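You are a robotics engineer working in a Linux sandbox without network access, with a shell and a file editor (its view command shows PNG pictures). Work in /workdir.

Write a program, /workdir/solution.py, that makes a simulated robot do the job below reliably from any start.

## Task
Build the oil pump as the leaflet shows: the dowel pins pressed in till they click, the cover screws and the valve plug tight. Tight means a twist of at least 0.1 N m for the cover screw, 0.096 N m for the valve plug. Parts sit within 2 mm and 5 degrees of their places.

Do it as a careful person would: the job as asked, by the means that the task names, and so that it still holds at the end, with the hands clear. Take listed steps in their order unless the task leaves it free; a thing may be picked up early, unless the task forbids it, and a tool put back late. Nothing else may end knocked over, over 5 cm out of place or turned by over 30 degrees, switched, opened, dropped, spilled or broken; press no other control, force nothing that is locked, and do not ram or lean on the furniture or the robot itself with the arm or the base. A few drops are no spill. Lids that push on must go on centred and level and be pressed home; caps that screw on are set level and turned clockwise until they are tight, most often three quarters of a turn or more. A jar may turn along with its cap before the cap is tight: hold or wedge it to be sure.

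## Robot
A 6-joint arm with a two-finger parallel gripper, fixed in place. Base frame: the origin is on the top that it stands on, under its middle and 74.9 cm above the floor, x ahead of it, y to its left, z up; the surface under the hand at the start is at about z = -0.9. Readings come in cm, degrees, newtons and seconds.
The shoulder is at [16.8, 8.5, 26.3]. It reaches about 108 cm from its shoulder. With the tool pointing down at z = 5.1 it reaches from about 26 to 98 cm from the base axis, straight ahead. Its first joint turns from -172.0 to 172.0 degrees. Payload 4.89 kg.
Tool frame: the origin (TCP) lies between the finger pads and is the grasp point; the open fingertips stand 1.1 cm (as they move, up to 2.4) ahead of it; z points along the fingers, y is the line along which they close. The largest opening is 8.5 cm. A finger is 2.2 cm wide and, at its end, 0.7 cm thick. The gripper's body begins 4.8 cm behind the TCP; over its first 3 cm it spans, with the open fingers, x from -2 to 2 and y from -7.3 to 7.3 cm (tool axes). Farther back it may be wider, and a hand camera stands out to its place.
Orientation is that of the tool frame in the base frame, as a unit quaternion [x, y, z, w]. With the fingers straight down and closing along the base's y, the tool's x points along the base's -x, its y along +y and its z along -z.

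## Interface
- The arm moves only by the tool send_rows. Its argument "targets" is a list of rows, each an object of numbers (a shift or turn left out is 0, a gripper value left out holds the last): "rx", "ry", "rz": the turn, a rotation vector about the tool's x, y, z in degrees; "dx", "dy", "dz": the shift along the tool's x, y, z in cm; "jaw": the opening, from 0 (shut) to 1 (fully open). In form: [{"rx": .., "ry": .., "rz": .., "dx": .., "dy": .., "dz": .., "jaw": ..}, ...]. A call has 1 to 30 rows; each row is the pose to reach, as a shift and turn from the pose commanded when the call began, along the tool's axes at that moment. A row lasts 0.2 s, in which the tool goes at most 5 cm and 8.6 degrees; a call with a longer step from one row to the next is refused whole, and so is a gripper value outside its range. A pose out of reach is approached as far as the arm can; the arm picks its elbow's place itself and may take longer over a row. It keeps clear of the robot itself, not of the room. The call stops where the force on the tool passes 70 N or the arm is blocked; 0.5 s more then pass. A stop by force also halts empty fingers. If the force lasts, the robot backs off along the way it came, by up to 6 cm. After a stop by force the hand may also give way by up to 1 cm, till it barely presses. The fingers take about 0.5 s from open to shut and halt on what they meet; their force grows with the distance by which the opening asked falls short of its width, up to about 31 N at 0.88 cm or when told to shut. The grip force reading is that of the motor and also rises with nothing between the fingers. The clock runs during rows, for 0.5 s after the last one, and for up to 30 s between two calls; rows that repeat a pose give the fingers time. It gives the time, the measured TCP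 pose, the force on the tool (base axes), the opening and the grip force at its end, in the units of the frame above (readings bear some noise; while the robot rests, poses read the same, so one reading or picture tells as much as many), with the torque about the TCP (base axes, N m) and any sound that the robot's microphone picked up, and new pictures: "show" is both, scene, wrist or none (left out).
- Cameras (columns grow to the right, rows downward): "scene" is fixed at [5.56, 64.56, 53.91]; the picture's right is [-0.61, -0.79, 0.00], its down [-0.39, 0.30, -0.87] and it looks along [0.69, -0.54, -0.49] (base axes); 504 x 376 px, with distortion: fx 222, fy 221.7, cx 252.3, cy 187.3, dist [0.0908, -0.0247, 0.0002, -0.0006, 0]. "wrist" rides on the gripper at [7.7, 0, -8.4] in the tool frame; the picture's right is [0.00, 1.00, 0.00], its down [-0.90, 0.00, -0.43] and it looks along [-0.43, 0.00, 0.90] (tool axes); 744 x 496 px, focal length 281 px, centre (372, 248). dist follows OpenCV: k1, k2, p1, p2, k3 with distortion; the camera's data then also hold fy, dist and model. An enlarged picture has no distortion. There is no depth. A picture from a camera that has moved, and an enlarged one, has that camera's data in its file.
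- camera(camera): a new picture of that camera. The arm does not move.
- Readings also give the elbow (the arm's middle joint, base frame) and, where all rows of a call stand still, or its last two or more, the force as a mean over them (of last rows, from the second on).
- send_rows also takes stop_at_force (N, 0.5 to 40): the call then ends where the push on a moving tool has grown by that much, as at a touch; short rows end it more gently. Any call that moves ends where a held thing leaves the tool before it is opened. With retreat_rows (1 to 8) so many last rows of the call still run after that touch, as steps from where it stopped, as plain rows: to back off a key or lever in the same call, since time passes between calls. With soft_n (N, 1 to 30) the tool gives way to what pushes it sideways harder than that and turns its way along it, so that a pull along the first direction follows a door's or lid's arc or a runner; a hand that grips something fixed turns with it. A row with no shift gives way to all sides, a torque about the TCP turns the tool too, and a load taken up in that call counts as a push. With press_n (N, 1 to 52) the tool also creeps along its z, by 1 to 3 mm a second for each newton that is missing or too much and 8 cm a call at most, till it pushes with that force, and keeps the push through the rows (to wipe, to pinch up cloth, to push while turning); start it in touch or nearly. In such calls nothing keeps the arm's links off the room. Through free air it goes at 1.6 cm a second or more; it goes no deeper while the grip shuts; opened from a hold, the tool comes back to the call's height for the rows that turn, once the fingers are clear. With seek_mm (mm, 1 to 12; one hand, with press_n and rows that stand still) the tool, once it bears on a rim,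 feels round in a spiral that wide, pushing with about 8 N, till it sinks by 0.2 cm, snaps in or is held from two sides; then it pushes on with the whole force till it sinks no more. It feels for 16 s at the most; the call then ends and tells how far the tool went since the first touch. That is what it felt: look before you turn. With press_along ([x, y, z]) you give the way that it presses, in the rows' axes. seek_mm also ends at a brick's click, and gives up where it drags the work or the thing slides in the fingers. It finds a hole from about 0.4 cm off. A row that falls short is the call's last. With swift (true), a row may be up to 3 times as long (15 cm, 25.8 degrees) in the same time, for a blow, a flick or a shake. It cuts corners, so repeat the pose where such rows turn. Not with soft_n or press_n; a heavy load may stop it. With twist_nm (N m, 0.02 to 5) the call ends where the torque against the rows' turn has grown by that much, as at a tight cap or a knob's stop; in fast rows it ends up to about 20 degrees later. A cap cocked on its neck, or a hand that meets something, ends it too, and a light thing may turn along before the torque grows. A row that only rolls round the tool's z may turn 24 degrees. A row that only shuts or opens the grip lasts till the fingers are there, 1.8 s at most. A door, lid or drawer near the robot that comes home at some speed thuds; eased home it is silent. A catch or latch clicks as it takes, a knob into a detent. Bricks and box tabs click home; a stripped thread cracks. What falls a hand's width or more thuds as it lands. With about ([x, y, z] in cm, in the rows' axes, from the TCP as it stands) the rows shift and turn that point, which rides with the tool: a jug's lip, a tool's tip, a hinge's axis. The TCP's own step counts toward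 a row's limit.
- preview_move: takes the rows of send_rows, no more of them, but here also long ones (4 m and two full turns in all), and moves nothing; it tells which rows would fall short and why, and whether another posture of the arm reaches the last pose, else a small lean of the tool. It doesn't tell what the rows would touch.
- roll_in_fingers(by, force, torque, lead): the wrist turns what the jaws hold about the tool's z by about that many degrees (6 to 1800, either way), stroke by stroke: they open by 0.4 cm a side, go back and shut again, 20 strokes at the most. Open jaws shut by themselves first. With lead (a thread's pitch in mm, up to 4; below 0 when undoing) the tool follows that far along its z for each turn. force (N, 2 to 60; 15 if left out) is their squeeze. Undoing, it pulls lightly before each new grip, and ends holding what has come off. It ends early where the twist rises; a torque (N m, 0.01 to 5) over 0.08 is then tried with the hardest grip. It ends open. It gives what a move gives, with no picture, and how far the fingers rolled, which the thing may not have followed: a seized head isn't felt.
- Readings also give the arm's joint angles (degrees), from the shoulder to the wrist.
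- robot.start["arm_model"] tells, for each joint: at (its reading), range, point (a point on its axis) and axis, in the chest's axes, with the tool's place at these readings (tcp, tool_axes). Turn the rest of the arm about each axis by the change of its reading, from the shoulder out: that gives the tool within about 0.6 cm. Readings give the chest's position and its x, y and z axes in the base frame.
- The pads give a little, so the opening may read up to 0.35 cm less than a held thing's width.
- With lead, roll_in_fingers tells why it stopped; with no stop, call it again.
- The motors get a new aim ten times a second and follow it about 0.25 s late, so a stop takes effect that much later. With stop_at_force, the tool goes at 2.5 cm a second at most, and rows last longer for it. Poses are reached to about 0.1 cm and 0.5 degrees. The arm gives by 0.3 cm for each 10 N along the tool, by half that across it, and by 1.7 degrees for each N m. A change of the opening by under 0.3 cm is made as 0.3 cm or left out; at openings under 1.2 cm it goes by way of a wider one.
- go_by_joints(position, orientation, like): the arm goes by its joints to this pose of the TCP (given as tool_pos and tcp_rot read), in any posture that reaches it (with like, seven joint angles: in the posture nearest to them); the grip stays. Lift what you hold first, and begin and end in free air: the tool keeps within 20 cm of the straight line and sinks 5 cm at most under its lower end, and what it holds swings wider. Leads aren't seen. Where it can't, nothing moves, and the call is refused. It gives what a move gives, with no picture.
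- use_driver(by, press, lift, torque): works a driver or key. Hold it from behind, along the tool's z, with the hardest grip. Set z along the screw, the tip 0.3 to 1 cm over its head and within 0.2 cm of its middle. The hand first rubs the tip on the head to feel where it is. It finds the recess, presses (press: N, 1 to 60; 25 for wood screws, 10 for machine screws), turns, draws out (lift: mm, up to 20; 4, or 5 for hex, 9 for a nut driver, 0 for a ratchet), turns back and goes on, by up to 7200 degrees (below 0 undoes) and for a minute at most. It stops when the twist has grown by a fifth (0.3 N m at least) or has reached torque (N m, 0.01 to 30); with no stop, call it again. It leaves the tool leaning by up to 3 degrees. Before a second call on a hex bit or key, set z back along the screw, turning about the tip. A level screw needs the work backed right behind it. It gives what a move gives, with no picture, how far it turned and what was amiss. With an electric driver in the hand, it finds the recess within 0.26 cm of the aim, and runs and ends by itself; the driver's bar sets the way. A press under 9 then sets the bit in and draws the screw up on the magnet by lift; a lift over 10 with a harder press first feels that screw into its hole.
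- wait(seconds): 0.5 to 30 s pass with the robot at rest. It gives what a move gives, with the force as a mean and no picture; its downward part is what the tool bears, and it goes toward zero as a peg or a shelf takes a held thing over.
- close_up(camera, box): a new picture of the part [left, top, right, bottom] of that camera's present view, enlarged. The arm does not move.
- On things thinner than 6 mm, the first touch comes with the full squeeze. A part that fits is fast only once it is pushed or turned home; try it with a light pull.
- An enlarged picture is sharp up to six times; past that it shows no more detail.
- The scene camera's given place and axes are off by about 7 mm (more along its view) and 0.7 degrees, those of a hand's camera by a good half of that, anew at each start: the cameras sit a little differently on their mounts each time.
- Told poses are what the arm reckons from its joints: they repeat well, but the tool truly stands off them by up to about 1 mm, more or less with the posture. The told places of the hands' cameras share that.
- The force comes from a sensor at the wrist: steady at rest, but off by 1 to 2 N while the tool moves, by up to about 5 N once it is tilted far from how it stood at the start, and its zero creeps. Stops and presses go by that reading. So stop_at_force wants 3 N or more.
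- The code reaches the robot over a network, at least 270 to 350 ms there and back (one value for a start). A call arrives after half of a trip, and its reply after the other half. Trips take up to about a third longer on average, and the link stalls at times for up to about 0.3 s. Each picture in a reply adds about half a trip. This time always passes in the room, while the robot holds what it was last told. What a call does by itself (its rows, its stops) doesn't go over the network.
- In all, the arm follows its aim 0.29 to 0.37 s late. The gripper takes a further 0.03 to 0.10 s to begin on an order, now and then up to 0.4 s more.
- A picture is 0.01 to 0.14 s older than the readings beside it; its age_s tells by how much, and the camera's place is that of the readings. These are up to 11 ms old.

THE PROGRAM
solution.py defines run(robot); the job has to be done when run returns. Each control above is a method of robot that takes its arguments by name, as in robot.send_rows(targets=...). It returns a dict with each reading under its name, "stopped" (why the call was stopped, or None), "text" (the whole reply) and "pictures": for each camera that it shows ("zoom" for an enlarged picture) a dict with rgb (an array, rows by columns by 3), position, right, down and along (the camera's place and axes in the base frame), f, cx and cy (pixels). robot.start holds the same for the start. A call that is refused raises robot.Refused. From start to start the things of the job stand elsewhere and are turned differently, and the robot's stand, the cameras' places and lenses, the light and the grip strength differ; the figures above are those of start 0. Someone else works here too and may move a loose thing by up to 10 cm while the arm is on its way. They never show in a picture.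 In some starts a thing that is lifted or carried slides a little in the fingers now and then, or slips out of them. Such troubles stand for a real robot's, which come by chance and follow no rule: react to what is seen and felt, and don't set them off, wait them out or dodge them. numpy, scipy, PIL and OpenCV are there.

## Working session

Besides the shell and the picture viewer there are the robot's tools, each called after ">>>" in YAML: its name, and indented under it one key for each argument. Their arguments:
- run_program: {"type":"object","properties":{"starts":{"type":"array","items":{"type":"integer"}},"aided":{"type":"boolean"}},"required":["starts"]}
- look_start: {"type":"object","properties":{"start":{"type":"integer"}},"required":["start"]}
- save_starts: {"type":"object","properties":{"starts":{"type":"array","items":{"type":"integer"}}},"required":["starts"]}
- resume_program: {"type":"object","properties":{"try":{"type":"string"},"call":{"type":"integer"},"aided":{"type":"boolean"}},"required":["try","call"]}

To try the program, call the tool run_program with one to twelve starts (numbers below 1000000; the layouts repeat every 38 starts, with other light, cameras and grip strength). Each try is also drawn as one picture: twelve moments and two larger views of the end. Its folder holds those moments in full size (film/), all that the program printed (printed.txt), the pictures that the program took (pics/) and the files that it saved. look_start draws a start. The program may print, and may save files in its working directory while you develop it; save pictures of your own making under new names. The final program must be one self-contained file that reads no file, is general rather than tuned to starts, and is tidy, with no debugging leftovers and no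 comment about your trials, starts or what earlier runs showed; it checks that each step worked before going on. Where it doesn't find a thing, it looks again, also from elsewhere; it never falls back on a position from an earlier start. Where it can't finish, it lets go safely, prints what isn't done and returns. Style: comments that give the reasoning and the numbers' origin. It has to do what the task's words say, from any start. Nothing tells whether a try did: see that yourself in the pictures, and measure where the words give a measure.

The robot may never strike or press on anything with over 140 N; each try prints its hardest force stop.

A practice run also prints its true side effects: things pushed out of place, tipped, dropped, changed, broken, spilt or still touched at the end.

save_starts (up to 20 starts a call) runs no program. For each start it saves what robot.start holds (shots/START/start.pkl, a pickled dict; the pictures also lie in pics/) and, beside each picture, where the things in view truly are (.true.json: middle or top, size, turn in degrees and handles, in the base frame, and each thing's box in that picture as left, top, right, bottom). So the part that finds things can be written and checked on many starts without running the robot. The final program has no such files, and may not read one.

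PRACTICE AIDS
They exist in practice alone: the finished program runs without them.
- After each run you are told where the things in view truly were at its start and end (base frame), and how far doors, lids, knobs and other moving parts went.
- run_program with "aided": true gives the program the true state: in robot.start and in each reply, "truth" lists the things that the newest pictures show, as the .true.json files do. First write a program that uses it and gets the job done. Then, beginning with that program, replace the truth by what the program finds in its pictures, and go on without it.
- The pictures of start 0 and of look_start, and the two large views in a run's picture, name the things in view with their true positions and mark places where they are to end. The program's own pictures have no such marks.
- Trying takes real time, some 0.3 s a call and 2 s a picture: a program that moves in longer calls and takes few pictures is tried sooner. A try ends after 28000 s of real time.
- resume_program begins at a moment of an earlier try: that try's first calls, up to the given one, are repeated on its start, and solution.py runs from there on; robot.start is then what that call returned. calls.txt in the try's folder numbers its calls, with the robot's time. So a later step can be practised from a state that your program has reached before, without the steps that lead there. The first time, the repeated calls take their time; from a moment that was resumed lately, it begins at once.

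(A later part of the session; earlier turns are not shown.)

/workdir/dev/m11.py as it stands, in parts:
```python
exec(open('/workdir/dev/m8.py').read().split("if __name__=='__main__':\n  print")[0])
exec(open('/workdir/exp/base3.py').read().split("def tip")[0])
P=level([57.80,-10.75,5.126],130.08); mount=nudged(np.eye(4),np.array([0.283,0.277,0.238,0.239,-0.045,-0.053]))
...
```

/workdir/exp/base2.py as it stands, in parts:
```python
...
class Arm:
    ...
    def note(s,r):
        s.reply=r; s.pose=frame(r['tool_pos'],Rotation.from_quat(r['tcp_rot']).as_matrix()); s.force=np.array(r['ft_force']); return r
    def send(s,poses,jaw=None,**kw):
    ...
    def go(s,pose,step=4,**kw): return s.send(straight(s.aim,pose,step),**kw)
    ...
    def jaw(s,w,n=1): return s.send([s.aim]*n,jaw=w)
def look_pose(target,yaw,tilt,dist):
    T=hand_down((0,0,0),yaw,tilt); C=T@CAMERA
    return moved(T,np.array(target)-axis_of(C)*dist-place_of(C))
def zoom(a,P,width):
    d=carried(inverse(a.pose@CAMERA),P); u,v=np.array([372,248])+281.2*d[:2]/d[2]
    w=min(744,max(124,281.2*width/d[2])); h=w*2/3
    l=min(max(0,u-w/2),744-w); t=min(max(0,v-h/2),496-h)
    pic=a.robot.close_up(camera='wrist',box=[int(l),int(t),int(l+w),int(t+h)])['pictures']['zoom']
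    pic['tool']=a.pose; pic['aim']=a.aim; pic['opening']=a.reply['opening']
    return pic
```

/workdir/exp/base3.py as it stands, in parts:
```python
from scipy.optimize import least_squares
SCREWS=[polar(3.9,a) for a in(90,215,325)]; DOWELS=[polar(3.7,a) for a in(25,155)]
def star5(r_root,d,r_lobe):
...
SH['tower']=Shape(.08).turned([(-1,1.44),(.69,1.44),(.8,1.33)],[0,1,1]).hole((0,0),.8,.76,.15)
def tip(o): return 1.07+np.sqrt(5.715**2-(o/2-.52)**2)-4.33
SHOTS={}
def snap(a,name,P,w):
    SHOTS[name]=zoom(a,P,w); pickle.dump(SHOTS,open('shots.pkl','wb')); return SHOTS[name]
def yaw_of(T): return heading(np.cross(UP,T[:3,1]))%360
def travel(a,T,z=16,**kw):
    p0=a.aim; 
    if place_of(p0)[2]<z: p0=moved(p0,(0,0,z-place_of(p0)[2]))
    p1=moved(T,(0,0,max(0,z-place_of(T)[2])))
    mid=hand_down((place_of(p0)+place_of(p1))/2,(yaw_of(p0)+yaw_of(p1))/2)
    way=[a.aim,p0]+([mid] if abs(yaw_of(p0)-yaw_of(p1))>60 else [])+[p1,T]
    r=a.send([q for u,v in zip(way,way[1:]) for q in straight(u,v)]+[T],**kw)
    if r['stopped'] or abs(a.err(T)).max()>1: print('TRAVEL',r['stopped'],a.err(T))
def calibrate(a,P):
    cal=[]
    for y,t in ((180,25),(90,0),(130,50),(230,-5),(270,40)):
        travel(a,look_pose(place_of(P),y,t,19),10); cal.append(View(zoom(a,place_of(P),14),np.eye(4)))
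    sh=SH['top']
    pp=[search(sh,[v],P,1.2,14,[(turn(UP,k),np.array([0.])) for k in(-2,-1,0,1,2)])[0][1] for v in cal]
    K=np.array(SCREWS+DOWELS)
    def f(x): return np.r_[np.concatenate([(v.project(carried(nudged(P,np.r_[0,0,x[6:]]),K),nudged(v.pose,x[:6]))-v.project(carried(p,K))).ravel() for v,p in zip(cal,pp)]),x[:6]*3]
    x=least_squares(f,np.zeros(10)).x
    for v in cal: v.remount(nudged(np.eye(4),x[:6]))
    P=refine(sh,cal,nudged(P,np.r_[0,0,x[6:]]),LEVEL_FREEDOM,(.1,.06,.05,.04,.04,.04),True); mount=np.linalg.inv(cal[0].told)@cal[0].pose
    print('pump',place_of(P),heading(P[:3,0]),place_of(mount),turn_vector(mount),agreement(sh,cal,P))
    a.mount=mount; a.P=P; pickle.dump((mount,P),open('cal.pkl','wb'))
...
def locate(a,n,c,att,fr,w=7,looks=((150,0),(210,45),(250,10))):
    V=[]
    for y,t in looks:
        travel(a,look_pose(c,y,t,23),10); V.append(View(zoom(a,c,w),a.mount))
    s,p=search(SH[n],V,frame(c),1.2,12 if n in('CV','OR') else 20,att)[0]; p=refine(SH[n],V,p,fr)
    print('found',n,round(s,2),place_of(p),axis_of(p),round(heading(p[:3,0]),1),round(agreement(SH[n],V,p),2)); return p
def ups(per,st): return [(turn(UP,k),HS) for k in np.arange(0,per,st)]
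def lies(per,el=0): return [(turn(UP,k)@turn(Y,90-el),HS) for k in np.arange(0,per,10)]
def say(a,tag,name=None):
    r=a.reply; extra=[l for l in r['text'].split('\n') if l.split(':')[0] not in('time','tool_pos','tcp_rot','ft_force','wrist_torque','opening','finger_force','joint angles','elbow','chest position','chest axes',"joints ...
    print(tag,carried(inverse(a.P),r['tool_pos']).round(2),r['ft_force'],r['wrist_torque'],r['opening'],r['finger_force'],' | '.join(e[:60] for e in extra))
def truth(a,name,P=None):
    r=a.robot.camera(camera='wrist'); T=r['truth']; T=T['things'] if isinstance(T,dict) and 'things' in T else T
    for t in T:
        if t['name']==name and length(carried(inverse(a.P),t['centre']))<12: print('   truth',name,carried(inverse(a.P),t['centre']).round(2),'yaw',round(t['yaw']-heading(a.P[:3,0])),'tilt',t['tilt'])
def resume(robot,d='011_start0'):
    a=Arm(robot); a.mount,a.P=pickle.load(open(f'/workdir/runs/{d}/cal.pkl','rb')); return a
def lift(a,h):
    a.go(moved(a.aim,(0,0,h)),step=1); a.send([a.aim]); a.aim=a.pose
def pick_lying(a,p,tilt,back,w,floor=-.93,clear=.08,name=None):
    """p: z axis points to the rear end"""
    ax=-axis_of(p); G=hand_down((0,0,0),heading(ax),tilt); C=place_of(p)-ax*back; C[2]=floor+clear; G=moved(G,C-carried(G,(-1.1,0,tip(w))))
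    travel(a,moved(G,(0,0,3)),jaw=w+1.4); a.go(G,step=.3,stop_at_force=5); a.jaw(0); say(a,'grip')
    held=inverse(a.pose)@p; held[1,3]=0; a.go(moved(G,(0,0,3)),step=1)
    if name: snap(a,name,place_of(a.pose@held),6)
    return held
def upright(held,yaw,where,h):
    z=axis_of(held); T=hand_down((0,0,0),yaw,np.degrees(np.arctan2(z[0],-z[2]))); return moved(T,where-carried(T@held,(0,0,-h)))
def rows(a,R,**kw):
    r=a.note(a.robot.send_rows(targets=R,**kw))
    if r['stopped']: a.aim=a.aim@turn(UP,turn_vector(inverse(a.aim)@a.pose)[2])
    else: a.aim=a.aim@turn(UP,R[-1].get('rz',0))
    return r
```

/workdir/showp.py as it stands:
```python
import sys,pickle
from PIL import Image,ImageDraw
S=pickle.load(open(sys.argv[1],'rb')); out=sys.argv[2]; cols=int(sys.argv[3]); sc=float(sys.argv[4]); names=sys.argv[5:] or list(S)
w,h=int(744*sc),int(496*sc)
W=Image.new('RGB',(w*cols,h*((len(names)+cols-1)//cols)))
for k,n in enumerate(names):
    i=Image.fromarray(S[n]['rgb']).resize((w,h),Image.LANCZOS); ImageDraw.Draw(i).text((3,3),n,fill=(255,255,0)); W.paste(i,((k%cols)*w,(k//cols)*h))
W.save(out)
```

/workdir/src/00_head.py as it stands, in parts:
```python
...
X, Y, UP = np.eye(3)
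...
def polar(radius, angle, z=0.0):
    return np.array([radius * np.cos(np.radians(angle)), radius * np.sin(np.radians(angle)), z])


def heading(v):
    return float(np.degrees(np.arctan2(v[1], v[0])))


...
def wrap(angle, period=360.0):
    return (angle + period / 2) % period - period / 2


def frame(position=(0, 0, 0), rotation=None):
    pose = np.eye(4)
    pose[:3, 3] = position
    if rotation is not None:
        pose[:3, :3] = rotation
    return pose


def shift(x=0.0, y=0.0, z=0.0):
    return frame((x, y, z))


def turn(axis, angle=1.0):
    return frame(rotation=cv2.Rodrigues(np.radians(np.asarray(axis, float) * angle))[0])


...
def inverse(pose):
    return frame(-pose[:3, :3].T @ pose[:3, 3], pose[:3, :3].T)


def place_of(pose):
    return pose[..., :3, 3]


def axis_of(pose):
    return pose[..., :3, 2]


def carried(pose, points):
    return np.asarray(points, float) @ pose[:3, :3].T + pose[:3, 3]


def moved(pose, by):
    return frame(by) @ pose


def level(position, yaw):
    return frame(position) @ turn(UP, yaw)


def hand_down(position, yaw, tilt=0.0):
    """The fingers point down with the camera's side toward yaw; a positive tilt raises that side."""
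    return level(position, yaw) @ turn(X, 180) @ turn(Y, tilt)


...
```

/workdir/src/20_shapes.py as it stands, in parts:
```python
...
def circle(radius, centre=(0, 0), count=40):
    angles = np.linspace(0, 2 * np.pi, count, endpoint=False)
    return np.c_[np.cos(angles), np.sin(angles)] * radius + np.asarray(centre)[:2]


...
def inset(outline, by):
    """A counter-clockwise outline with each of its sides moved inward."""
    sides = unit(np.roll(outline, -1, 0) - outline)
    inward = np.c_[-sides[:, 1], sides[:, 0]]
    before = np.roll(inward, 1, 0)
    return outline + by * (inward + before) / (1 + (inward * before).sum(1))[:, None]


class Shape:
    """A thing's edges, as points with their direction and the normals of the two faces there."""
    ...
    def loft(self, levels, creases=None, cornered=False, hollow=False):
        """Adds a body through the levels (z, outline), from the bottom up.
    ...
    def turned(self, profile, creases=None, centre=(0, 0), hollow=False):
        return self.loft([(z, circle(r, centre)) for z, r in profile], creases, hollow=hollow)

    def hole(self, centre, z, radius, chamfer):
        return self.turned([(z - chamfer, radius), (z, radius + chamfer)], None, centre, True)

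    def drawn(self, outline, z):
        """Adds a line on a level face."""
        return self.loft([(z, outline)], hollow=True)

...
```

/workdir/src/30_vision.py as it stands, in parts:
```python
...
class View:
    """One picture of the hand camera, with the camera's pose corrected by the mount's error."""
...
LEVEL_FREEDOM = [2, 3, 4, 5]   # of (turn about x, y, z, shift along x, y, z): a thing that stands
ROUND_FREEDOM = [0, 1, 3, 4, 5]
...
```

View /workdir/start0/pics/000_wrist.png

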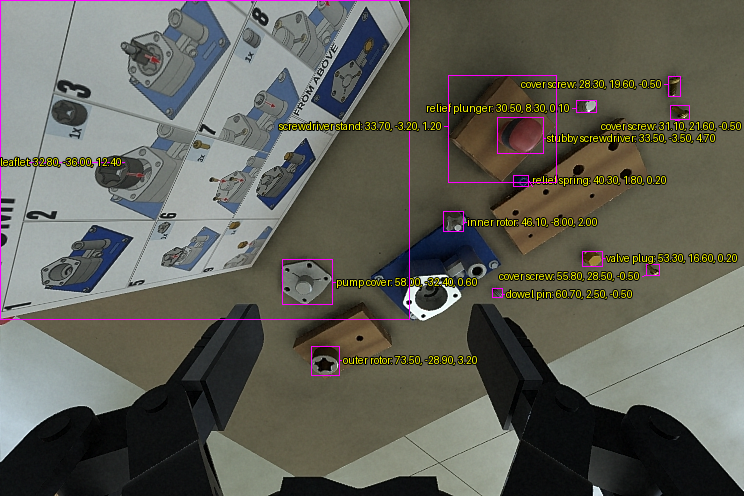

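```bash
cd /workdir && python3 - <<'E'
s=open('exp/base3.py').read()
a=s.index("SCREWS=[polar"); b=s.index("def tip(o)")
new='''SCREWS=[polar(3.8,a) for a in(90,215,325)]; DOWELS=[polar(3.6,a) for a in(25,155)]; TOWER=np.array([8.077,0,.787])
def star5(r_root,d,r_lobe):
    a=np.radians(np.arange(0,360,3.)); rel=np.radians(wrap(np.degrees(a),72)); disc=r_lobe**2-(d*np.sin(rel))**2
    r=np.where(disc>0,np.minimum(r_root,d*np.cos(rel)-np.sqrt(abs(disc))),r_root); return np.c_[r*np.cos(a),r*np.sin(a)]
def star4():
    t=np.linspace(0,2*np.pi,96,endpoint=False); r=1.204-.289*np.cos(4*t)+.052*np.cos(8*t); return np.c_[r*np.cos(t),r*np.sin(t)]
def flange():
    P=np.vstack([circle(.95,c) for c in SCREWS+DOWELS]+[circle(3.51)]); return P[ConvexHull(P).vertices]
SH={}
SH['dw']=Shape(.07).turned([(-1.11,.277),(-.91,.385),(.91,.385),(1.11,.277)],[1,0,0,1])
SH['sc']=Shape(.07).turned([(-1.1,.18),(-1.0,.28),(.69,.28)],[.5,0,0]).turned([(.69,.536),(.973,.536),(1.1,.435)],[1,0,.5]).drawn(circle(.3),1.1)
SH['PL']=Shape(.07).turned([(-1.0,.58),(-.856,.7),(-.47,.7),(.47,.7),(.856,.7),(1.0,.58)],[1,.3,1,1,.3,1])
SH['SP']=Shape(.07).turned([(-1.05,.54),(-.99,.59),(.99,.59),(1.05,.54)],[0,0,0,0]).drawn(circle(.41),1.0)
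SH['PG']=Shape(.09).turned([(-1.03,.68),(-.93,.78),(-.278,.78)],[1,0,0]).turned([(-.278,1.15),(-.05,1.15)]).loft([(-.05,circle(1.1,count=6)),(.97,circle(1.1,count=6)),(1.03,inset(circle(1.1,count=6),.06))],cornered=True)
SH['IR']=Shape(.1).turned([(-2.8,.452),(-2.6,.6),(-1.17,.6)],[1,0,0]).turned([(1.17,.6),(2.6,.6),(2.8,.452)],[1,0,1]).loft([(-1.17,inset(star4(),.1)),(-1.07,star4()),(1.07,star4()),(1.17,inset(star4(),.1))])
SH['OR']=Shape(.15).turned([(-1.174,2.4),(-1.074,2.5),(1.074,2.5),(1.174,2.4)]).loft([(1.094,star5(1.914,2.221,.926)),(1.174,star5(1.994,2.221,.846))],hollow=True)
SH['CV']=Shape(.15).loft([(0,flange()),(.55,flange()),(.63,inset(flange(),.08))]).turned([(.63,1.39),(2.65,1.39),(2.85,1.19)],centre=(.28,0))
for p in SCREWS: SH['CV'].hole(p,.63,.35,.08)
for p in DOWELS: SH['CV'].hole(p,.63,.45,.08)
SH['top']=Shape(.08).hole((0,0),0,2.533,.11)
for p in SCREWS: SH['top'].hole(p,0,.307,.11)
for p in DOWELS: SH['top'].hole(p,0,.418,.11)
SH['top'].turned([(.687,1.4),(.787,1.3)],[1,1],TOWER).hole(TOWER,.787,.74,.144)
'''
s=s[:a]+new+s[b:]
s=s.replace("travel(a,look_pose(place_of(P),y,t,19),10); cal.append(View(zoom(a,place_of(P),14),np.eye(4)))","c=carried(P,(2.5,0,0)); travel(a,look_pose(c+polar(4,y+90*(len(cal)%3-1)),y,t,20),10); cal.append(View(zoom(a,c,20),np.eye(4)))")
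s=s.replace("K=np.array(SCREWS+DOWELS)","K=np.array(SCREWS+DOWELS+[TOWER])").replace("d='011_start0'","d='021_start0'")
open('exp/base3.py','w').write(s)
E
cat > exp/e16.py <<'E'
def press_gripped(a,D,yaw,name):
    P=a.P
    p=locate(a,'dw',carried(P,D+(0,0,.5)),ups(1,1),ROUND_FREEDOM,5,((yaw,-15),(yaw+70,-5),(yaw-40,30))); print('standing',place_of(inverse(P)@p)-D,axis_of(inverse(P)@p))
    T=hand_down(carried(P,D)+(0,0,.75+tip(.77)),yaw); travel(a,moved(T,(0,0,2)),12,jaw=2); a.go(T,step=.3,stop_at_force=5); a.jaw(0); say(a,'regrip'); snap(a,name+'g',carried(P,D+(0,0,.5)),6); truth(a,'dowel pin')
    for k in range(1,13):
        a.send([moved(T,(0,0,-.12*k))]*2); say(a,f'push {k}')
        if a.reply.get('heard') or carried(inverse(P),place_of(a.pose))[2]<2.55: break
    snap(a,name+'p',carried(P,D+(0,0,.5)),6); truth(a,'dowel pin'); a.aim=a.pose; a.send([a.aim]); a.jaw(2); lift(a,3); truth(a,'dowel pin')
def run(robot):
    a=Arm(robot); a.go(hand_down((45,-10,34),180))
    calibrate(a,level([57.8,-10.7,5.1],130)); P=a.P
    p=locate(a,'OR',[73.5,-28.9,3.15],ups(72,3),LEVEL_FREEDOM,9)
    G=hand_down(place_of(p)+(0,0,1.174-.9+tip(5.0)),180); travel(a,moved(G,(0,0,3)),jaw=6.4); a.go(G,step=1); a.jaw(4.2)
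    held=inverse(a.pose)@p
    seat=min((P@shift(z=-1.25)@turn(UP,72*k) for k in range(5)),key=lambda s:abs(wrap(yaw_of(s@inverse(held))-180)))
    T=seat@inverse(held); travel(a,moved(T,(0,0,3)))
    a.go(moved(T,(0,0,1.1)),step=.2,stop_at_force=6); say(a,'insert'); a.jaw(6)
    o=locate(a,'OR',place_of(seat),ups(72,3),LEVEL_FREEDOM,9); yo=wrap(heading((inverse(P)@o)[:3,0]),72); print('outer yaw',yo,place_of(inverse(P)@o))
    p=locate(a,'IR',[46.1,-8,1.98],ups(90,4),LEVEL_FREEDOM,10)
    G=hand_down(place_of(p)+(0,0,1.5+tip(1.2)),180); travel(a,moved(G,(0,0,3)),jaw=2.6); a.go(G,step=1); a.jaw(0)
    held=inverse(a.pose)@p; held[1,3]=0
    seat=min((P@shift(.28,0,-1.25)@turn(UP,1.25*yo+90*k) for k in range(4)),key=lambda s:abs(wrap(yaw_of(s@inverse(held))-180)))
    T=seat@inverse(held); travel(a,moved(T,(0,0,5)),18)
    a.go(moved(T,(0,0,-.3)),step=.2,stop_at_force=6); say(a,'insert'); print('expected',place_of(inverse(P)@T)); a.jaw(3); lift(a,3)
    p=locate(a,'dw',[60.7,2.5,-.53],lies(180),ROUND_FREEDOM,5)
    if axis_of(p)[0]<0: p=p@turn(X,180)
    held=pick_lying(a,p,50,.6,.8,name='d2')
    T=upright(held,heading(P[:3,:3]@DOWELS[0]),carried(P,DOWELS[0]),1.11)
    travel(a,moved(T,(0,0,.5))); snap(a,'dw2',place_of(a.pose@held),6); a.go(moved(T,(0,0,-1.2)),step=.15,stop_at_force=5); say(a,'insert'); print('depth',place_of(T)[2]-place_of(a.pose)[2])
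    a.jaw(2.2); truth(a,'dowel pin'); lift(a,3)
    press_gripped(a,DOWELS[0],heading(P[:3,:3]@DOWELS[0]),'A')
E
cat > mk.sh <<'E'
cd /workdir; cat src/00_head.py src/20_shapes.py src/30_vision.py exp/base2.py exp/base3.py exp/$1.py > solution.py
E
bash mk.sh e16
```

```text
(no output)
```

>>> run_program:
  starts: [0]
  aided: true

```text
start 0: the program ran to its end; ended at 178 s after 85 calls; force stops 0; side effects: none; picture: runs/021_start0/film.png
truly, at the start (base frame, cm): outer rotor middle [73.5, -28.9, 3.2], turned 143.0 degrees; inner rotor middle [46.1, -8.0, 2.0], turned -86.0 degrees; pump cover middle [58.0, -32.4, 0.6], turned 138.0 degrees; relief plunger middle [30.5, 8.3, 0.1], turned -161.0 degrees; relief spring middle [40.3, 1.8, 0.2], turned 131.0 degrees; dowel pin middle [60.7, 2.5, -0.5], turned -45.0 degrees; cover screw middle [55.8, 28.5, -0.5], turned 174.0 degrees; cover screw middle [31.1, 21.6, -0.5], turned -179.0 degrees; cover screw middle [28.3, 19.6, -0.5], turned 87.0 degrees; valve plug middle [53.3, 16.6, 0.2], turned -84.0 degrees; leaflet middle [32.8, -36.0, 12.4], turned 143.0 degrees; stubby screwdriver middle [33.5, -3.5, 4.7], turned -123.0 degrees; screwdriver stand middle [33.7, -3.2, 1.2], turned 142.0 degrees
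truly, at the end (base frame, cm): outer rotor middle [57.8, -10.7, 3.9], turned 130.0 degrees; inner rotor middle [57.7, -10.5, 3.8], turned -49.0 degrees; pump cover middle [58.0, -32.4, 0.6], turned 138.0 degrees; relief plunger middle [30.5, 8.3, 0.1], turned -161.0 degrees; relief spring middle [40.3, 1.8, 0.2], turned 131.0 degrees; dowel pin middle [54.5, -9.3, 5.3], turned 155.0 degrees; valve plug middle [53.3, 16.6, 0.2], turned -84.0 degrees; stubby screwdriver middle [33.5, -3.5, 4.7], turned -123.0 degrees; screwdriver stand middle [33.7, -3.2, 1.2], turned 142.0 degrees; screw block middle [42.2, 9.2, 0.0], turned 130.0 degrees; rotor block middle [71.4, -25.8, 0.6], turned 123.0 degrees; leaflet middle [32.8, -36.0, 12.4], turned 143.0 degrees
pump [ 57.787 -10.731   5.079] 130.17457797056366 [ 0.248 -0.156  0.515] [-0.058  0.227  0.096] 0.8291952112542555
found OR 0.66 [ 73.493 -28.889   3.147] [0. 0. 1.] -0.6 0.82
insert [-0.   -0.    2.27] [-0.4, -0.5, -2.4] [0.07, -0.05, 0.01] 5.0 24.7 
found OR 0.62 [ 57.809 -10.71    3.836] [0. 0. 1.] 58.2 0.68
outer yaw 0.07292886548208344 [ 0.003 -0.03  -1.244]
found IR 0.57 [46.036 -7.994  2.051] [0. 0. 1.] 3.4 0.74
insert [ 0.24 -0.03  2.72] [-0.7, -0.4, -0.6] [0.04, -0.14, 0.0] 1.19 31.0 stopped in row 27: the force on the tool changed by as much 
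expected [0.28  0.006 2.719]
found dw 0.58 [60.707  2.525 -0.49 ] [0.7   0.714 0.007] 49.4 0.85
grip [  8.37 -12.54  -3.49] [1.4, -1.4, -0.9] [0.03, 0.27, -0.2] 0.79 30.7 mean force: [1.21, -1.18, -0.84]
insert [5.14 2.43 2.44] [-0.2, -0.8, -0.2] [0.18, 0.13, 0.12] 0.79 30.6 stopped in row 10: the force on the tool changed by as much 
depth 0.44216184141455983
   truth dowel pin [3.21 1.59 0.62] yaw 25 tilt 1
found dw 0.58 [54.522 -9.232  5.709] [-0.013 -0.006  1.   ] -0.0 0.74
standing [-0.011  0.006  0.63 ] [0.004 0.014 1.   ]
regrip [3.2  1.49 3.22] [0.1, -0.3, -0.4] [0.08, 0.0, 0.01] 0.79 31.0 mean force: [-0.07, -0.33, -0.3]
   truth dowel pin [3.29 1.52 0.62] yaw 25 tilt 1
   truth dowel pin [-3.06 -6.46 -5.08] yaw -89 tilt 52
push 1 [3.2  1.49 3.22] [-0.7, -0.2, 2.3] [0.11, 0.04, 0.01] 0.79 31.0 
push 2 [3.19 1.49 3.17] [-1.8, 0.1, 6.8] [0.14, 0.06, 0.02] 0.79 30.6 
push 3 [3.19 1.51 3.15] [-2.2, 0.0, 7.5] [0.16, 0.04, 0.02] 0.79 30.6 
push 4 [3.2  1.51 3.09] [-2.4, 0.3, 8.9] [0.15, 0.04, 0.01] 0.79 30.2 
push 5 [3.19 1.5  2.88] [-1.9, -0.1, 9.7] [0.18, 0.08, 0.01] 0.79 30.9 
push 6 [3.21 1.5  2.8 ] [-2.2, 0.4, 8.9] [0.11, 0.02, 0.01] 0.79 30.5 heard: snap
   truth dowel pin [3.29 1.52 0.22] yaw 25 tilt 1
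   truth dowel pin [3.21 1.59 0.22] yaw 25 tilt 1
```

```bash
cd /workdir && cat > exp/e17.py <<'E'
def run(robot):
    a=resume(robot); P=a.P; D=DOWELS[0]; yaw=heading(P[:3,:3]@D)
    T=hand_down(carried(P,D)+(0,0,.7+tip(.77)),yaw); travel(a,moved(T,(0,0,2)),10,jaw=2); a.go(T,step=.3,stop_at_force=5); a.jaw(0)
    for k in range(1,9):
        a.send([moved(T,(0,0,-.2*k))]*2); say(a,f'push {k}')
        if carried(inverse(P),place_of(a.pose))[2]<2.6: break
    truth(a,'dowel pin'); a.aim=a.pose; a.send([a.aim]); a.jaw(2); lift(a,4); truth(a,'dowel pin')
    p=locate(a,'CV',[58.4,-31.9,-.9],ups(360,3),LEVEL_FREEDOM,15,((150,0),(100,45),(170,10)))
    G=hand_down(carried(p,(.28,0,1.3+tip(2.8))),180); travel(a,moved(G,(0,0,3)),jaw=4.2); a.go(G,step=1); a.jaw(0)
    held=inverse(a.pose)@p; T=P@inverse(held); travel(a,moved(T,(0,0,2.2)))
    a.go(moved(T,(0,0,-.4)),step=.15,stop_at_force=8); say(a,'insert'); print('expected',place_of(inverse(P)@T)); a.jaw(4.2); lift(a,3); truth(a,'pump cover')
    p=locate(a,'sc',[55.8,28.5,-.5],lies(360,9),ROUND_FREEDOM,5)
    held=pick_lying(a,p,50,.9,1.1,name='s0')
    T=upright(held,heading(P[:3,:3]@SCREWS[0]),carried(P,SCREWS[0]+(0,0,.63)),1.1)
    travel(a,moved(T,(0,0,.5))); snap(a,'s1',place_of(a.pose@held),6); a.go(moved(T,(0,0,-1.5)),step=.15,stop_at_force=4); say(a,'insert'); print('depth',place_of(T)[2]-place_of(a.pose)[2])
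    a.jaw(2.2); truth(a,'cover screw'); lift(a,3)
    W=P@frame(TOWER)
    for n,c,h,w,nm in (('PL',[30.5,8.3,.1],1.0,1.4,'relief plunger'),('SP',[40.3,1.8,.13],1.05,1.18,'relief spring'),('PG',[53.3,16.6,.15],1.03,1.9,'valve plug')):
        p=locate(a,n,c,ups(60 if n=='PG' else 1,5),LEVEL_FREEDOM if n=='PG' else [3,4,5],7,((130,25),(100,45),(60,15)) if n!='SP' else ((130,25),(110,45),(120,35)))
        y=130 if n!='PG' else 130+wrap(heading(p[:3,0])-130,60)
        if n=='SP': y=40
        G=hand_down(place_of(p)+(0,0,h-(.8 if n!='SP' else .4)+tip(w)),y); travel(a,moved(G,(0,0,3)),jaw=w+1.2); a.go(G,step=.4,stop_at_force=5); a.jaw(0); say(a,'grip')
        held=inverse(a.pose)@p; held[1,3]=0
        T=upright(held,150,place_of(W),h); travel(a,moved(T,(0,0,.5)),20); snap(a,n+'1',place_of(a.pose@held),6)
        a.go(moved(T,(0,0,-1.15)),step=.15,stop_at_force=4); say(a,'insert'); print('depth',place_of(T)[2]-place_of(a.pose)[2])
        if n=='PG': snap(a,n+'2',place_of(W),6); truth(a,nm); break
        a.jaw(w+1.2); snap(a,n+'2',place_of(W),6); travel(a,look_pose(place_of(W),150,22,19),10); snap(a,n+'3',place_of(W),6); truth(a,nm)
E
bash mk.sh e17
```

```text
(no output)
```

>>> resume_program:
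  try: "021_start0"
  call: 85
  aided: true

```text
start 0: the program ran to its end; ended at 365 s after 97 calls; force stops 0; side effects: op plug is still touched; picture: runs/022_start0/film.png
truly, at the start (base frame, cm): outer rotor middle [73.5, -28.9, 3.2], turned 143.0 degrees; inner rotor middle [46.1, -8.0, 2.0], turned -86.0 degrees; pump cover middle [58.0, -32.4, 0.6], turned 138.0 degrees; relief plunger middle [30.5, 8.3, 0.1], turned -161.0 degrees; relief spring middle [40.3, 1.8, 0.2], turned 131.0 degrees; dowel pin middle [60.7, 2.5, -0.5], turned -45.0 degrees; cover screw middle [55.8, 28.5, -0.5], turned 174.0 degrees; cover screw middle [31.1, 21.6, -0.5], turned -179.0 degrees; cover screw middle [28.3, 19.6, -0.5], turned 87.0 degrees; valve plug middle [53.3, 16.6, 0.2], turned -84.0 degrees; leaflet middle [32.8, -36.0, 12.4], turned 143.0 degrees; stubby screwdriver middle [33.5, -3.5, 4.7], turned -123.0 degrees; screwdriver stand middle [33.7, -3.2, 1.2], turned 142.0 degrees
truly, at the end (base frame, cm): pump cover middle [57.3, -11.2, 6.6], turned 130.0 degrees; relief plunger middle [30.5, 8.3, 0.1], turned -161.0 degrees; valve plug middle [52.6, -4.6, 6.6], turned -90.0 degrees; stubby screwdriver middle [33.5, -3.5, 4.7], turned -123.0 degrees; screw block middle [42.2, 9.2, 0.0], turned 130.0 degrees; screwdriver stand middle [33.7, -3.2, 1.2], turned 142.0 degrees; rotor block middle [71.4, -25.8, 0.6], turned 123.0 degrees; leaflet middle [32.8, -36.0, 12.4], turned 143.0 degrees
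 [55.801 28.5   -0.457] [0.614 0.773 0.157] 49.9 0.63
grip [ 31.64 -25.92  -3.47] [1.4, -0.8, 0.1] [0.05, 0.17, -0.15] 1.04 31.1 mean force: [1.25, -0.77, 0.04]
insert [-0.03  5.5   3.13] [-1.0, -1.1, -1.1] [0.18, -0.15, 0.05] 1.04 30.5 stopped in row 13: the force on the tool changed by as much 
depth 1.0627090603471956
   truth cover screw [-0.02  3.8   0.62] yaw -289 tilt 0
SHORT [ 0.912 -2.892 -0.994 14.115 -2.289 18.294] 61]
out of reach, approached as far as the arm can: row 6 (row 6: the arm would meet the robot's body; short by 0.6 cm and 5.0 degrees)
joints allow a turn about the tool's z of: [120.0, -30.0]
chest position: [0.02, -0.02, 26.3]
chest axes: [[1.0, 0.0001, 0.0], [-0.0001, 1.0, 0.0], [0.0, 0.0, 1.0]]
TRAVEL None [ 0.912 -2.892 -0.994 14.115 -2.289 18.294]
found PL 0.64 [30.479  8.331  0.061] [0. 0. 1.] 0.0 0.83
SHORT [ 0.021  0.029  5.747 -0.048 -0.104 -0.055]  67.41]
out of reach, approached as far as the arm can: row 13 (row 13: the arm would meet the robot's body; short by 2.3 cm and 0.0 degrees)
joints allow a turn about the tool's z of: [130.0, -210.0]
chest position: [0.02, -0.02, 26.3]
chest axes: [[1.0, 0.0, 0.0], [0.0, 1.0, 0.0], [0.0, 0.0, 1.0]]
TRAVEL None [ 0.021  0.029  5.747 -0.048 -0.104 -0.055]
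SHORT [ 0.001  0.039  8.747 -0.048 -0.104 -0.055] .01, 67.41]
out of reach, approached as far as the arm can: row 1 (row 1: the arm would meet the robot's body; short by 0.4 cm and 0.0 degrees)
joints allow a turn about the tool's z of: [0.0, -210.0]
chest position: [0.02, -0.02, 26.3]
chest axes: [[1.0, 0.0, 0.0], [0.0, 1.0, 0.0], [0.0, 0.0, 1.0]]
grip [32.21  8.54  6.37] [-0.5, -0.2, -0.1] [0.04, -0.06, 0.0] 0.0 22.8 mean force: [-0.48, -0.32, -0.03]
insert [ 8.11  0.03 11.91] [-0.5, -0.3, 0.0] [0.04, -0.06, 0.0] 0.0 23.3 
depth 1.2656403979533692
found SP 0.78 [40.319  1.806  0.18 ] [0. 0. 1.] 0.0 0.86
grip [20.89  5.27 -1.84] [-0.4, -0.2, 0.4] [0.06, 0.03, 0.01] 1.19 30.9 mean force: [-0.21, -0.2, -0.58]
insert [8.12 0.04 3.63] [0.1, -0.2, -0.6] [0.03, 0.04, 0.01] 1.19 30.9 
depth 1.2663370973528423
   truth relief spring [ 8.03  0.01 -3.08] yaw -248 tilt 0
found PG 0.65 [53.259 16.601  0.211] [0. 0. 1.] 35.6 0.8
grip [ 23.84 -14.16  -2.27] [-0.1, 0.1, -0.1] [-0.02, 0.02, 0.01] 1.87 31.0 mean force: [0.2, 0.01, 0.02]
insert [8.07 0.01 4.25] [-0.7, -0.7, -0.2] [0.02, -0.05, 0.0] 1.87 30.7 stopped in row 7: the force on the tool changed by as much a
depth 0.16526038248619024
   truth valve plug [8.03 0.01 1.52] yaw -220 tilt 0
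```

```bash
cd /workdir && head -16 runs/022_start0/printed.txt; tail -2 runs/022_start0/calls.txt | cut -c1-200; cat > exp/e18.py <<'E'
def curve(a,steps):
    out=[]
    for d in steps:
        r=rows(a,[{'rz':d}]*2); out.append(f"{r['joint angles'][-1]}:{r['wrist_torque'][2]}{r.get('heard','')}")
        if abs(r['wrist_torque'][2])>.3: break
    print(' '.join(out),r['ft_force'],r['opening'])
def run(robot):
    a=resume(robot); P=a.P; W=P@frame(TOWER); t=a.reply['time']
    for k in range(20):
        r=rows(a,[{'jaw':0}]+[{'rz':20.*i} for i in range(1,7)],twist_nm=.08); 
        print(k,carried(inverse(P),r['tool_pos']).round(2),r['ft_force'],r['wrist_torque'][2],r['opening'],r['joint angles'][-1],(r['stopped'] or '')[:20],r.get('heard'))
        if r['stopped'] or r['opening']<.8: break
        rows(a,[{'jaw':.36}]+[{'rz':-20.*i} for i in range(1,7)])
    print(a.reply['time']-t); truth(a,'valve plug'); snap(a,'r',place_of(W),6)
    curve(a,[1]*8+[3]*6); truth(a,'valve plug'); a.aim=a.pose; a.send([a.aim]); a.jaw(3.2); lift(a,5)
    G=hand_down((33.65,-3.3,-.92+10.1),150); travel(a,moved(G,(0,0,5)),20,jaw=5.5); a.go(G,step=.5,stop_at_force=5); snap(a,'H0',carried(a.pose,(0,0,3)),14); a.jaw(0); say(a,'grip'); snap(a,'H1',carried(a.pose,(0,0,3)),14)
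    a.go(moved(G,(0,0,6)),step=.5,stop_at_force=12); say(a,'lift'); snap(a,'H2',carried(a.pose,(0,0,3)),14); snap(a,'H3',carried(a.pose,(0,0,8)),5)
E
bash mk.sh e18
```

```text
push 1 [3.26 1.5  3.11] [-1.0, 0.9, 5.2] [0.06, 0.08, 0.0] 0.79 30.7 
push 2 [3.26 1.51 3.03] [-2.3, 1.3, 8.9] [0.05, 0.06, 0.01] 0.79 31.0 
push 3 [3.26 1.51 3.02] [-3.4, 1.3, 13.9] [0.13, 0.1, 0.0] 0.79 30.7 
push 4 [3.25 1.52 3.02] [-4.7, 1.8, 18.7] [0.14, 0.14, 0.0] 0.79 30.5 
push 5 [3.17 1.48 2.86] [-4.5, 2.2, 20.4] [0.04, 0.07, 0.01] 0.79 31.1 
push 6 [3.15 1.46 2.69] [-3.1, 0.4, 19.3] [0.11, 0.03, 0.02] 0.79 30.6 
push 7 [3.13 1.47 2.48] [-3.1, 0.6, 19.8] [0.04, -0.01, 0.02] 0.79 30.7 
   truth dowel pin [3.15 1.51 0.12] yaw 25 tilt 2
   truth dowel pin [3.21 1.59 0.12] yaw 25 tilt 1
found CV 0.69 [ 58.398 -31.922  -0.85 ] [0. 0. 1.] 137.5 0.73
insert [0.23 0.01 3.73] [-0.7, -0.6, -0.7] [0.08, -0.16, 0.02] 2.81 30.8 stopped in row 18: the force on the tool changed by as much 
expected [0.256 0.043 3.68 ]
   truth pump cover [-0.04  0.67  1.52] yaw 0 tilt 0
found sc 0.6 [55.801 28.5   -0.457] [0.614 0.773 0.157] 49.9 0.63
grip [ 31.64 -25.92  -3.47] [1.4, -0.8, 0.1] [0.05, 0.17, -0.15] 1.04 31.1 mean force: [1.25, -0.77, 0.04]
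insert [-0.03  5.5   3.13] [-1.0, -1.1, -1.1] [0.18, -0.15, 0.05] 1.04 30.5 stopped in row 13: the force on the tool changed by as much 
181 363.6 s close_up
182 364.2 s camera
```

>>> resume_program:
  try: "022_start0"
  call: 182
  aided: true

```text
start 0: the program ran to its end; ended at 452 s after 42 calls; force stops 0; side effects: op driver is still touched; picture: runs/023_start0/film.png
truly, at the start (base frame, cm): outer rotor middle [73.5, -28.9, 3.2], turned 143.0 degrees; inner rotor middle [46.1, -8.0, 2.0], turned -86.0 degrees; pump cover middle [58.0, -32.4, 0.6], turned 138.0 degrees; relief plunger middle [30.5, 8.3, 0.1], turned -161.0 degrees; relief spring middle [40.3, 1.8, 0.2], turned 131.0 degrees; dowel pin middle [60.7, 2.5, -0.5], turned -45.0 degrees; cover screw middle [55.8, 28.5, -0.5], turned 174.0 degrees; cover screw middle [31.1, 21.6, -0.5], turned -179.0 degrees; cover screw middle [28.3, 19.6, -0.5], turned 87.0 degrees; valve plug middle [53.3, 16.6, 0.2], turned -84.0 degrees; leaflet middle [32.8, -36.0, 12.4], turned 143.0 degrees; stubby screwdriver middle [33.5, -3.5, 4.7], turned -123.0 degrees; screwdriver stand middle [33.7, -3.2, 1.2], turned 142.0 degrees
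truly, at the end (base frame, cm): pump cover middle [57.3, -11.2, 6.6], turned 130.0 degrees; relief plunger middle [30.5, 8.3, 0.1], turned -161.0 degrees; cover screw middle [54.9, -13.2, 5.7], turned -159.0 degrees; cover screw middle [31.1, 21.6, -0.5], turned -179.0 degrees; valve plug middle [52.6, -4.6, 6.2], turned -90.0 degrees; stubby screwdriver middle [33.4, -3.5, 10.7], turned -128.0 degrees; screwdriver stand middle [33.6, -3.2, 1.2], turned 142.0 degrees; screw block middle [42.2, 9.2, 0.0], turned 130.0 degrees; leaflet middle [32.8, -36.0, 12.4], turned 143.0 degrees
0 [ 8.06 -0.    4.17] [3.8, -2.7, -4.1] 0.04 1.87 127.5  None
1 [ 8.07 -0.02  4.23] [3.3, -2.5, -0.8] 0.03 1.87 128.0  None
2 [ 8.06 -0.02  4.18] [3.5, -2.8, -0.5] 0.02 1.87 127.6  None
3 [ 8.08 -0.06  4.24] [3.2, -2.4, -0.6] 0.02 1.87 128.1  None
4 [ 8.06 -0.03  4.17] [3.4, -2.9, -0.9] 0.02 1.91 128.0  None
5 [ 8.05 -0.05  4.23] [3.5, -2.8, -0.3] 0.02 1.91 128.0  None
6 [ 8.07 -0.02  4.18] [4.3, -3.2, -0.5] 0.02 1.91 127.7  None
7 [ 8.06 -0.05  4.22] [2.6, -2.9, -0.2] 0.02 1.91 128.0  None
8 [ 8.06 -0.05  4.18] [-0.2, -1.3, -1.3] -0.12 1.87 115.7 stopped in row 7: th None
49.30000000000001
   truth valve plug [8.03 0.01 1.12] yaw -208 tilt 0
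116.1:0.14 116.9:0.14 117.9:0.16 118.9:0.15 119.9:0.16 120.8:0.18 121.8:0.18 123.0:0.18 125.9:0.17 128.4:0.32 [0.2, -1.3, 0.0] 1.91
   truth valve plug [8.03 0.01 1.12] yaw -220 tilt 0
grip [21.27 13.63  4.16] [0.0, -0.1, -0.2] [0.01, 0.0, 0.0] 3.17 30.7 mean force: [-0.27, -0.27, 0.53]
lift [21.29 13.63 10.12] [-0.3, -0.6, -1.3] [0.08, -0.03, 0.0] 3.17 30.4
```

```bash
cd /workdir && tail -22 runs/023_start0/calls.txt | cut -c1-60 | tr '\n' ';'; cat > exp/e19.py <<'E'
def run(robot):
    a=resume(robot); P=a.P
    S=carried(P,SCREWS[0]); top=1.72
    for k in range(6):
        T=hand_down(S+(0,0,top+.6+9.4),180)
        travel(a,T,21 if k==0 else 17); snap(a,f'a{k}',carried(a.pose,(0,0,9)),6); t=a.reply['time']
        r=a.note(robot.use_driver(by=3000,press=10,lift=4,torque=.2)); a.aim=a.pose; say(a,'drive'); print(r['time']-t,r['joint angles'][-1],axis_of(a.pose)); snap(a,f'b{k}',carried(a.pose,(0,0,9)),6); truth(a,'cover screw')
        print({k:v for k,v in r.items() if k not in('text','truth','pictures','chest axes','chest position','elbow','joint angles','tool_pos','tcp_rot','ft_force','wrist_torque','opening','finger_force')})
        if r['stopped']: break
E
bash mk.sh e19
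```

```text
203 417.5 s send_rows;204 418.9 s send_rows;205 420.3 s send_rows;206 421.7 s send_rows;207 423.2 s send_rows;208 424.7 s send_rows;209 426.1 s send_rows;210 427.5 s send_rows;211 429.0 s send_rows;212 429.4 s camera;213 430.8 s send_rows;214 432.2 s send_rows;215 434.2 s send_rows;216 435.4 s send_rows;217 441.1 s send_rows;218 444.1 s send_rows;219 444.5 s close_up;220 446.8 s send_rows;221 447.1 s close_up;222 450.7 s send_rows;223 451.1 s close_up;224 451.6 s close_up;
```

>>> resume_program:
  try: "023_start0"
  call: 224
  aided: true

```text
start 0: the program ran to its end; ended at 630 s after 15 calls; force stops 0; side effects: op driver is still touched; picture: runs/024_start0/film.png
truly, at the start (base frame, cm): outer rotor middle [73.5, -28.9, 3.2], turned 143.0 degrees; inner rotor middle [46.1, -8.0, 2.0], turned -86.0 degrees; pump cover middle [58.0, -32.4, 0.6], turned 138.0 degrees; relief plunger middle [30.5, 8.3, 0.1], turned -161.0 degrees; relief spring middle [40.3, 1.8, 0.2], turned 131.0 degrees; dowel pin middle [60.7, 2.5, -0.5], turned -45.0 degrees; cover screw middle [55.8, 28.5, -0.5], turned 174.0 degrees; cover screw middle [31.1, 21.6, -0.5], turned -179.0 degrees; cover screw middle [28.3, 19.6, -0.5], turned 87.0 degrees; valve plug middle [53.3, 16.6, 0.2], turned -84.0 degrees; leaflet middle [32.8, -36.0, 12.4], turned 143.0 degrees; stubby screwdriver middle [33.5, -3.5, 4.7], turned -123.0 degrees; screwdriver stand middle [33.7, -3.2, 1.2], turned 142.0 degrees
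truly, at the end (base frame, cm): pump cover middle [57.3, -11.2, 6.6], turned 130.0 degrees; relief plunger middle [30.5, 8.3, 0.1], turned -161.0 degrees; dowel pin middle [54.5, -9.3, 5.2], turned 155.0 degrees; cover screw middle [54.9, -13.2, 5.1], turned 176.0 degrees; valve plug middle [52.6, -4.6, 6.2], turned -90.0 degrees; stubby screwdriver middle [54.9, -13.6, 10.7], turned -97.0 degrees; rotor block middle [71.4, -25.8, 0.6], turned 123.0 degrees; screwdriver stand middle [33.6, -3.2, 1.2], turned 142.0 degrees; screw block middle [42.2, 9.2, 0.0], turned 130.0 degrees; leaflet middle [32.8, -36.0, 12.4], turned 143.0 degrees
drive [ 0.09  3.73 10.99] [-0.5, -0.4, -1.6] [0.05, -0.03, 0.0] 3.17 30.5 turned: 827.0
61.39999999999998 127.0 [-0.015  0.003 -1.   ]
   truth cover screw [-0.02  3.8   0.42] yaw -16 tilt 0
{'stopped': None, 'time': 516.5, 'turned': 827.0}
drive [ 0.02  3.9  10.78] [0.6, -0.2, -1.7] [0.03, 0.11, -0.01] 3.17 30.2 turned: 926.0
56.10000000000002 130.2 [-0.013  0.004 -1.   ]
   truth cover screw [-0.02  3.8   0.12] yaw -198 tilt 0
{'stopped': None, 'time': 580.1, 'turned': 926.0}
drive [-0.03  3.76 10.13] [-0.1, -0.1, 0.5] [-0.03, -0.01, -0.01] 3.17 30.6 turned: 475.0 | stopped: the twist has grown
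40.69999999999993 -27.1 [ 0.012 -0.01  -1.   ]
   truth cover screw [-0.02  3.8   0.02] yaw 46 tilt 0
{'stopped': 'the twist has grown', 'time': 628.4, 'turned': 475.0}
```

```bash
cd /workdir && cat > exp/e20.py <<'E'
def run(robot):
    a=resume(robot); P=a.P
    S=carried(P,SCREWS[0]); top=1.1
    for k,tq in enumerate((.2,.12,.3,.45,.7,1.0,1.5)):
        T=hand_down(S+(0,0,top+.6+9.4),180)
        travel(a,T,17); t=a.reply['time']
        r=a.note(robot.use_driver(by=200,press=10 if tq<.4 else 20,lift=4,torque=tq)); a.aim=a.pose; say(a,f'drive {tq}'); print(r['time']-t,r['joint angles'][-1],axis_of(a.pose)); snap(a,f'b{k}',carried(a.pose,(0,0,9)),6); truth(a,'cover screw')
        if r.get('heard'): break
E
bash mk.sh e20; python3 showp.py runs/024_start0/shots.pkl pics/m.png 3 0.7
```

```text
(no output)
```

>>> resume_program:
  try: "024_start0"
  call: 239
  aided: true

```text
start 0: the program ran to its end; ended at 788 s after 28 calls; force stops 0; side effects: op driver is still touched; picture: runs/025_start0/film.png
truly, at the start (base frame, cm): outer rotor middle [73.5, -28.9, 3.2], turned 143.0 degrees; inner rotor middle [46.1, -8.0, 2.0], turned -86.0 degrees; pump cover middle [58.0, -32.4, 0.6], turned 138.0 degrees; relief plunger middle [30.5, 8.3, 0.1], turned -161.0 degrees; relief spring middle [40.3, 1.8, 0.2], turned 131.0 degrees; dowel pin middle [60.7, 2.5, -0.5], turned -45.0 degrees; cover screw middle [55.8, 28.5, -0.5], turned 174.0 degrees; cover screw middle [31.1, 21.6, -0.5], turned -179.0 degrees; cover screw middle [28.3, 19.6, -0.5], turned 87.0 degrees; valve plug middle [53.3, 16.6, 0.2], turned -84.0 degrees; leaflet middle [32.8, -36.0, 12.4], turned 143.0 degrees; stubby screwdriver middle [33.5, -3.5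, 4.7], turned -123.0 degrees; screwdriver stand middle [33.7, -3.2, 1.2], turned 142.0 degrees
truly, at the end (base frame, cm): pump cover middle [57.4, -11.2, 6.6], turned 130.0 degrees; relief plunger middle [30.5, 8.3, 0.1], turned -161.0 degrees; dowel pin middle [54.5, -9.3, 5.2], turned 155.0 degrees; dowel pin middle [64.7, -8.9, 0.0], turned 41.0 degrees; cover screw middle [54.9, -13.2, 5.1], turned 110.0 degrees; valve plug middle [52.6, -4.6, 6.2], turned -90.0 degrees; stubby screwdriver middle [54.6, -13.2, 10.8], turned -153.0 degrees; rotor block middle [71.4, -25.8, 0.6], turned 123.0 degrees; screwdriver stand middle [33.6, -3.2, 1.2], turned 142.0 degrees; screw block middle [42.2, 9.2, 0.0], turned 130.0 degrees; leaflet middle [32.8, -36.0, 12.4], turned 143.0 degrees
drive 0.2 [-0.03  3.81 10.11] [0.2, -1.0, 0.2] [0.15, 0.03, 0.0] 3.17 30.5 turned: 2.0 | stopped: the twist has grown
11.5 -13.7 [ 0.013 -0.008 -1.   ]
   truth cover screw [-0.02  3.8   0.02] yaw 34 tilt 0
drive 0.12 [-0.05  3.82 10.11] [0.2, -0.1, 0.4] [0.02, 0.05, -0.02] 3.17 31.3 turned: 2.0 | stopped: the twist has grown
12.0 -4.3 [ 0.008 -0.008 -1.   ]
   truth cover screw [-0.02  3.8   0.02] yaw 27 tilt 0
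drive 0.3 [ 0.01  3.78 10.11] [-0.6, -1.1, 0.6] [0.12, -0.08, 0.0] 3.17 30.2 turned: 2.0 | stopped: the twist has grown
15.300000000000068 3.5 [ 0.011 -0.018 -1.   ]
   truth cover screw [-0.02  3.8   0.02] yaw 17 tilt 0
drive 0.45 [-0.09  3.72 10.05] [0.0, -0.6, 0.6] [0.1, -0.02, -0.02] 3.13 29.4 turned: 2.0 | stopped: the twist has grown
12.800000000000068 18.5 [ 0.003 -0.023 -1.   ]
   truth cover screw [-0.02  3.8   0.02] yaw 10 tilt 0
drive 0.7 [ 0.09  3.69 10.04] [-0.6, 0.5, 0.0] [0.0, -0.02, -0.76] 3.13 29.9 turned: 99.0 | stopped: the twist has grown
29.700000000000045 -57.9 [ 0.022 -0.007 -1.   ]
   truth cover screw [-0.02  3.8   0.02] yaw -7 tilt 0
SHORT [-0.043 -0.017 -0.019  0.229 -0.229  1.26 ] e: [0.11, 0.0, -0.01]
opening: 3.13
finger_force: 29.2
joint angles: [-30.6, 14.2, 0.0, 119.6, 133.8, 89.7, -31.8]
elbow: [15.3, -4.69, 67.5]
joints allow a turn about the tool's z of: [200.0, -140.0]
chest position: [0.02, -0.02, 26.3]
chest axes: [[1.0, 0.0, 0.0], [0.0, 1.0, 0.0], [0.0, 0.0, 1.0]]
TRAVEL None [-0.043 -0.017 -0.019  0.229 -0.229  1.26 ]
drive 1.0 [-0.02  3.74 10.03] [0.3, -1.3, 0.3] [0.15, -0.08, -0.02] 3.17 30.4 turned: 2.0 | stopped: the twist has grown
14.700000000000045 46.3 [ 0.009 -0.027 -1.   ]
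   truth cover screw [-0.02  3.8   0.02] yaw -17 tilt 0
drive 1.5 [-0.01  3.67  9.99] [0.0, -0.1, -1.7] [0.06, -0.05, -0.01] 3.35 30.7 turned: 1.0 | stopped: the grip bears no more twist
35.39999999999998 57.0 [-0.003 -0.035 -0.999]
   truth cover screw [-0.02  3.8   0.02] yaw -20 tilt 0
```

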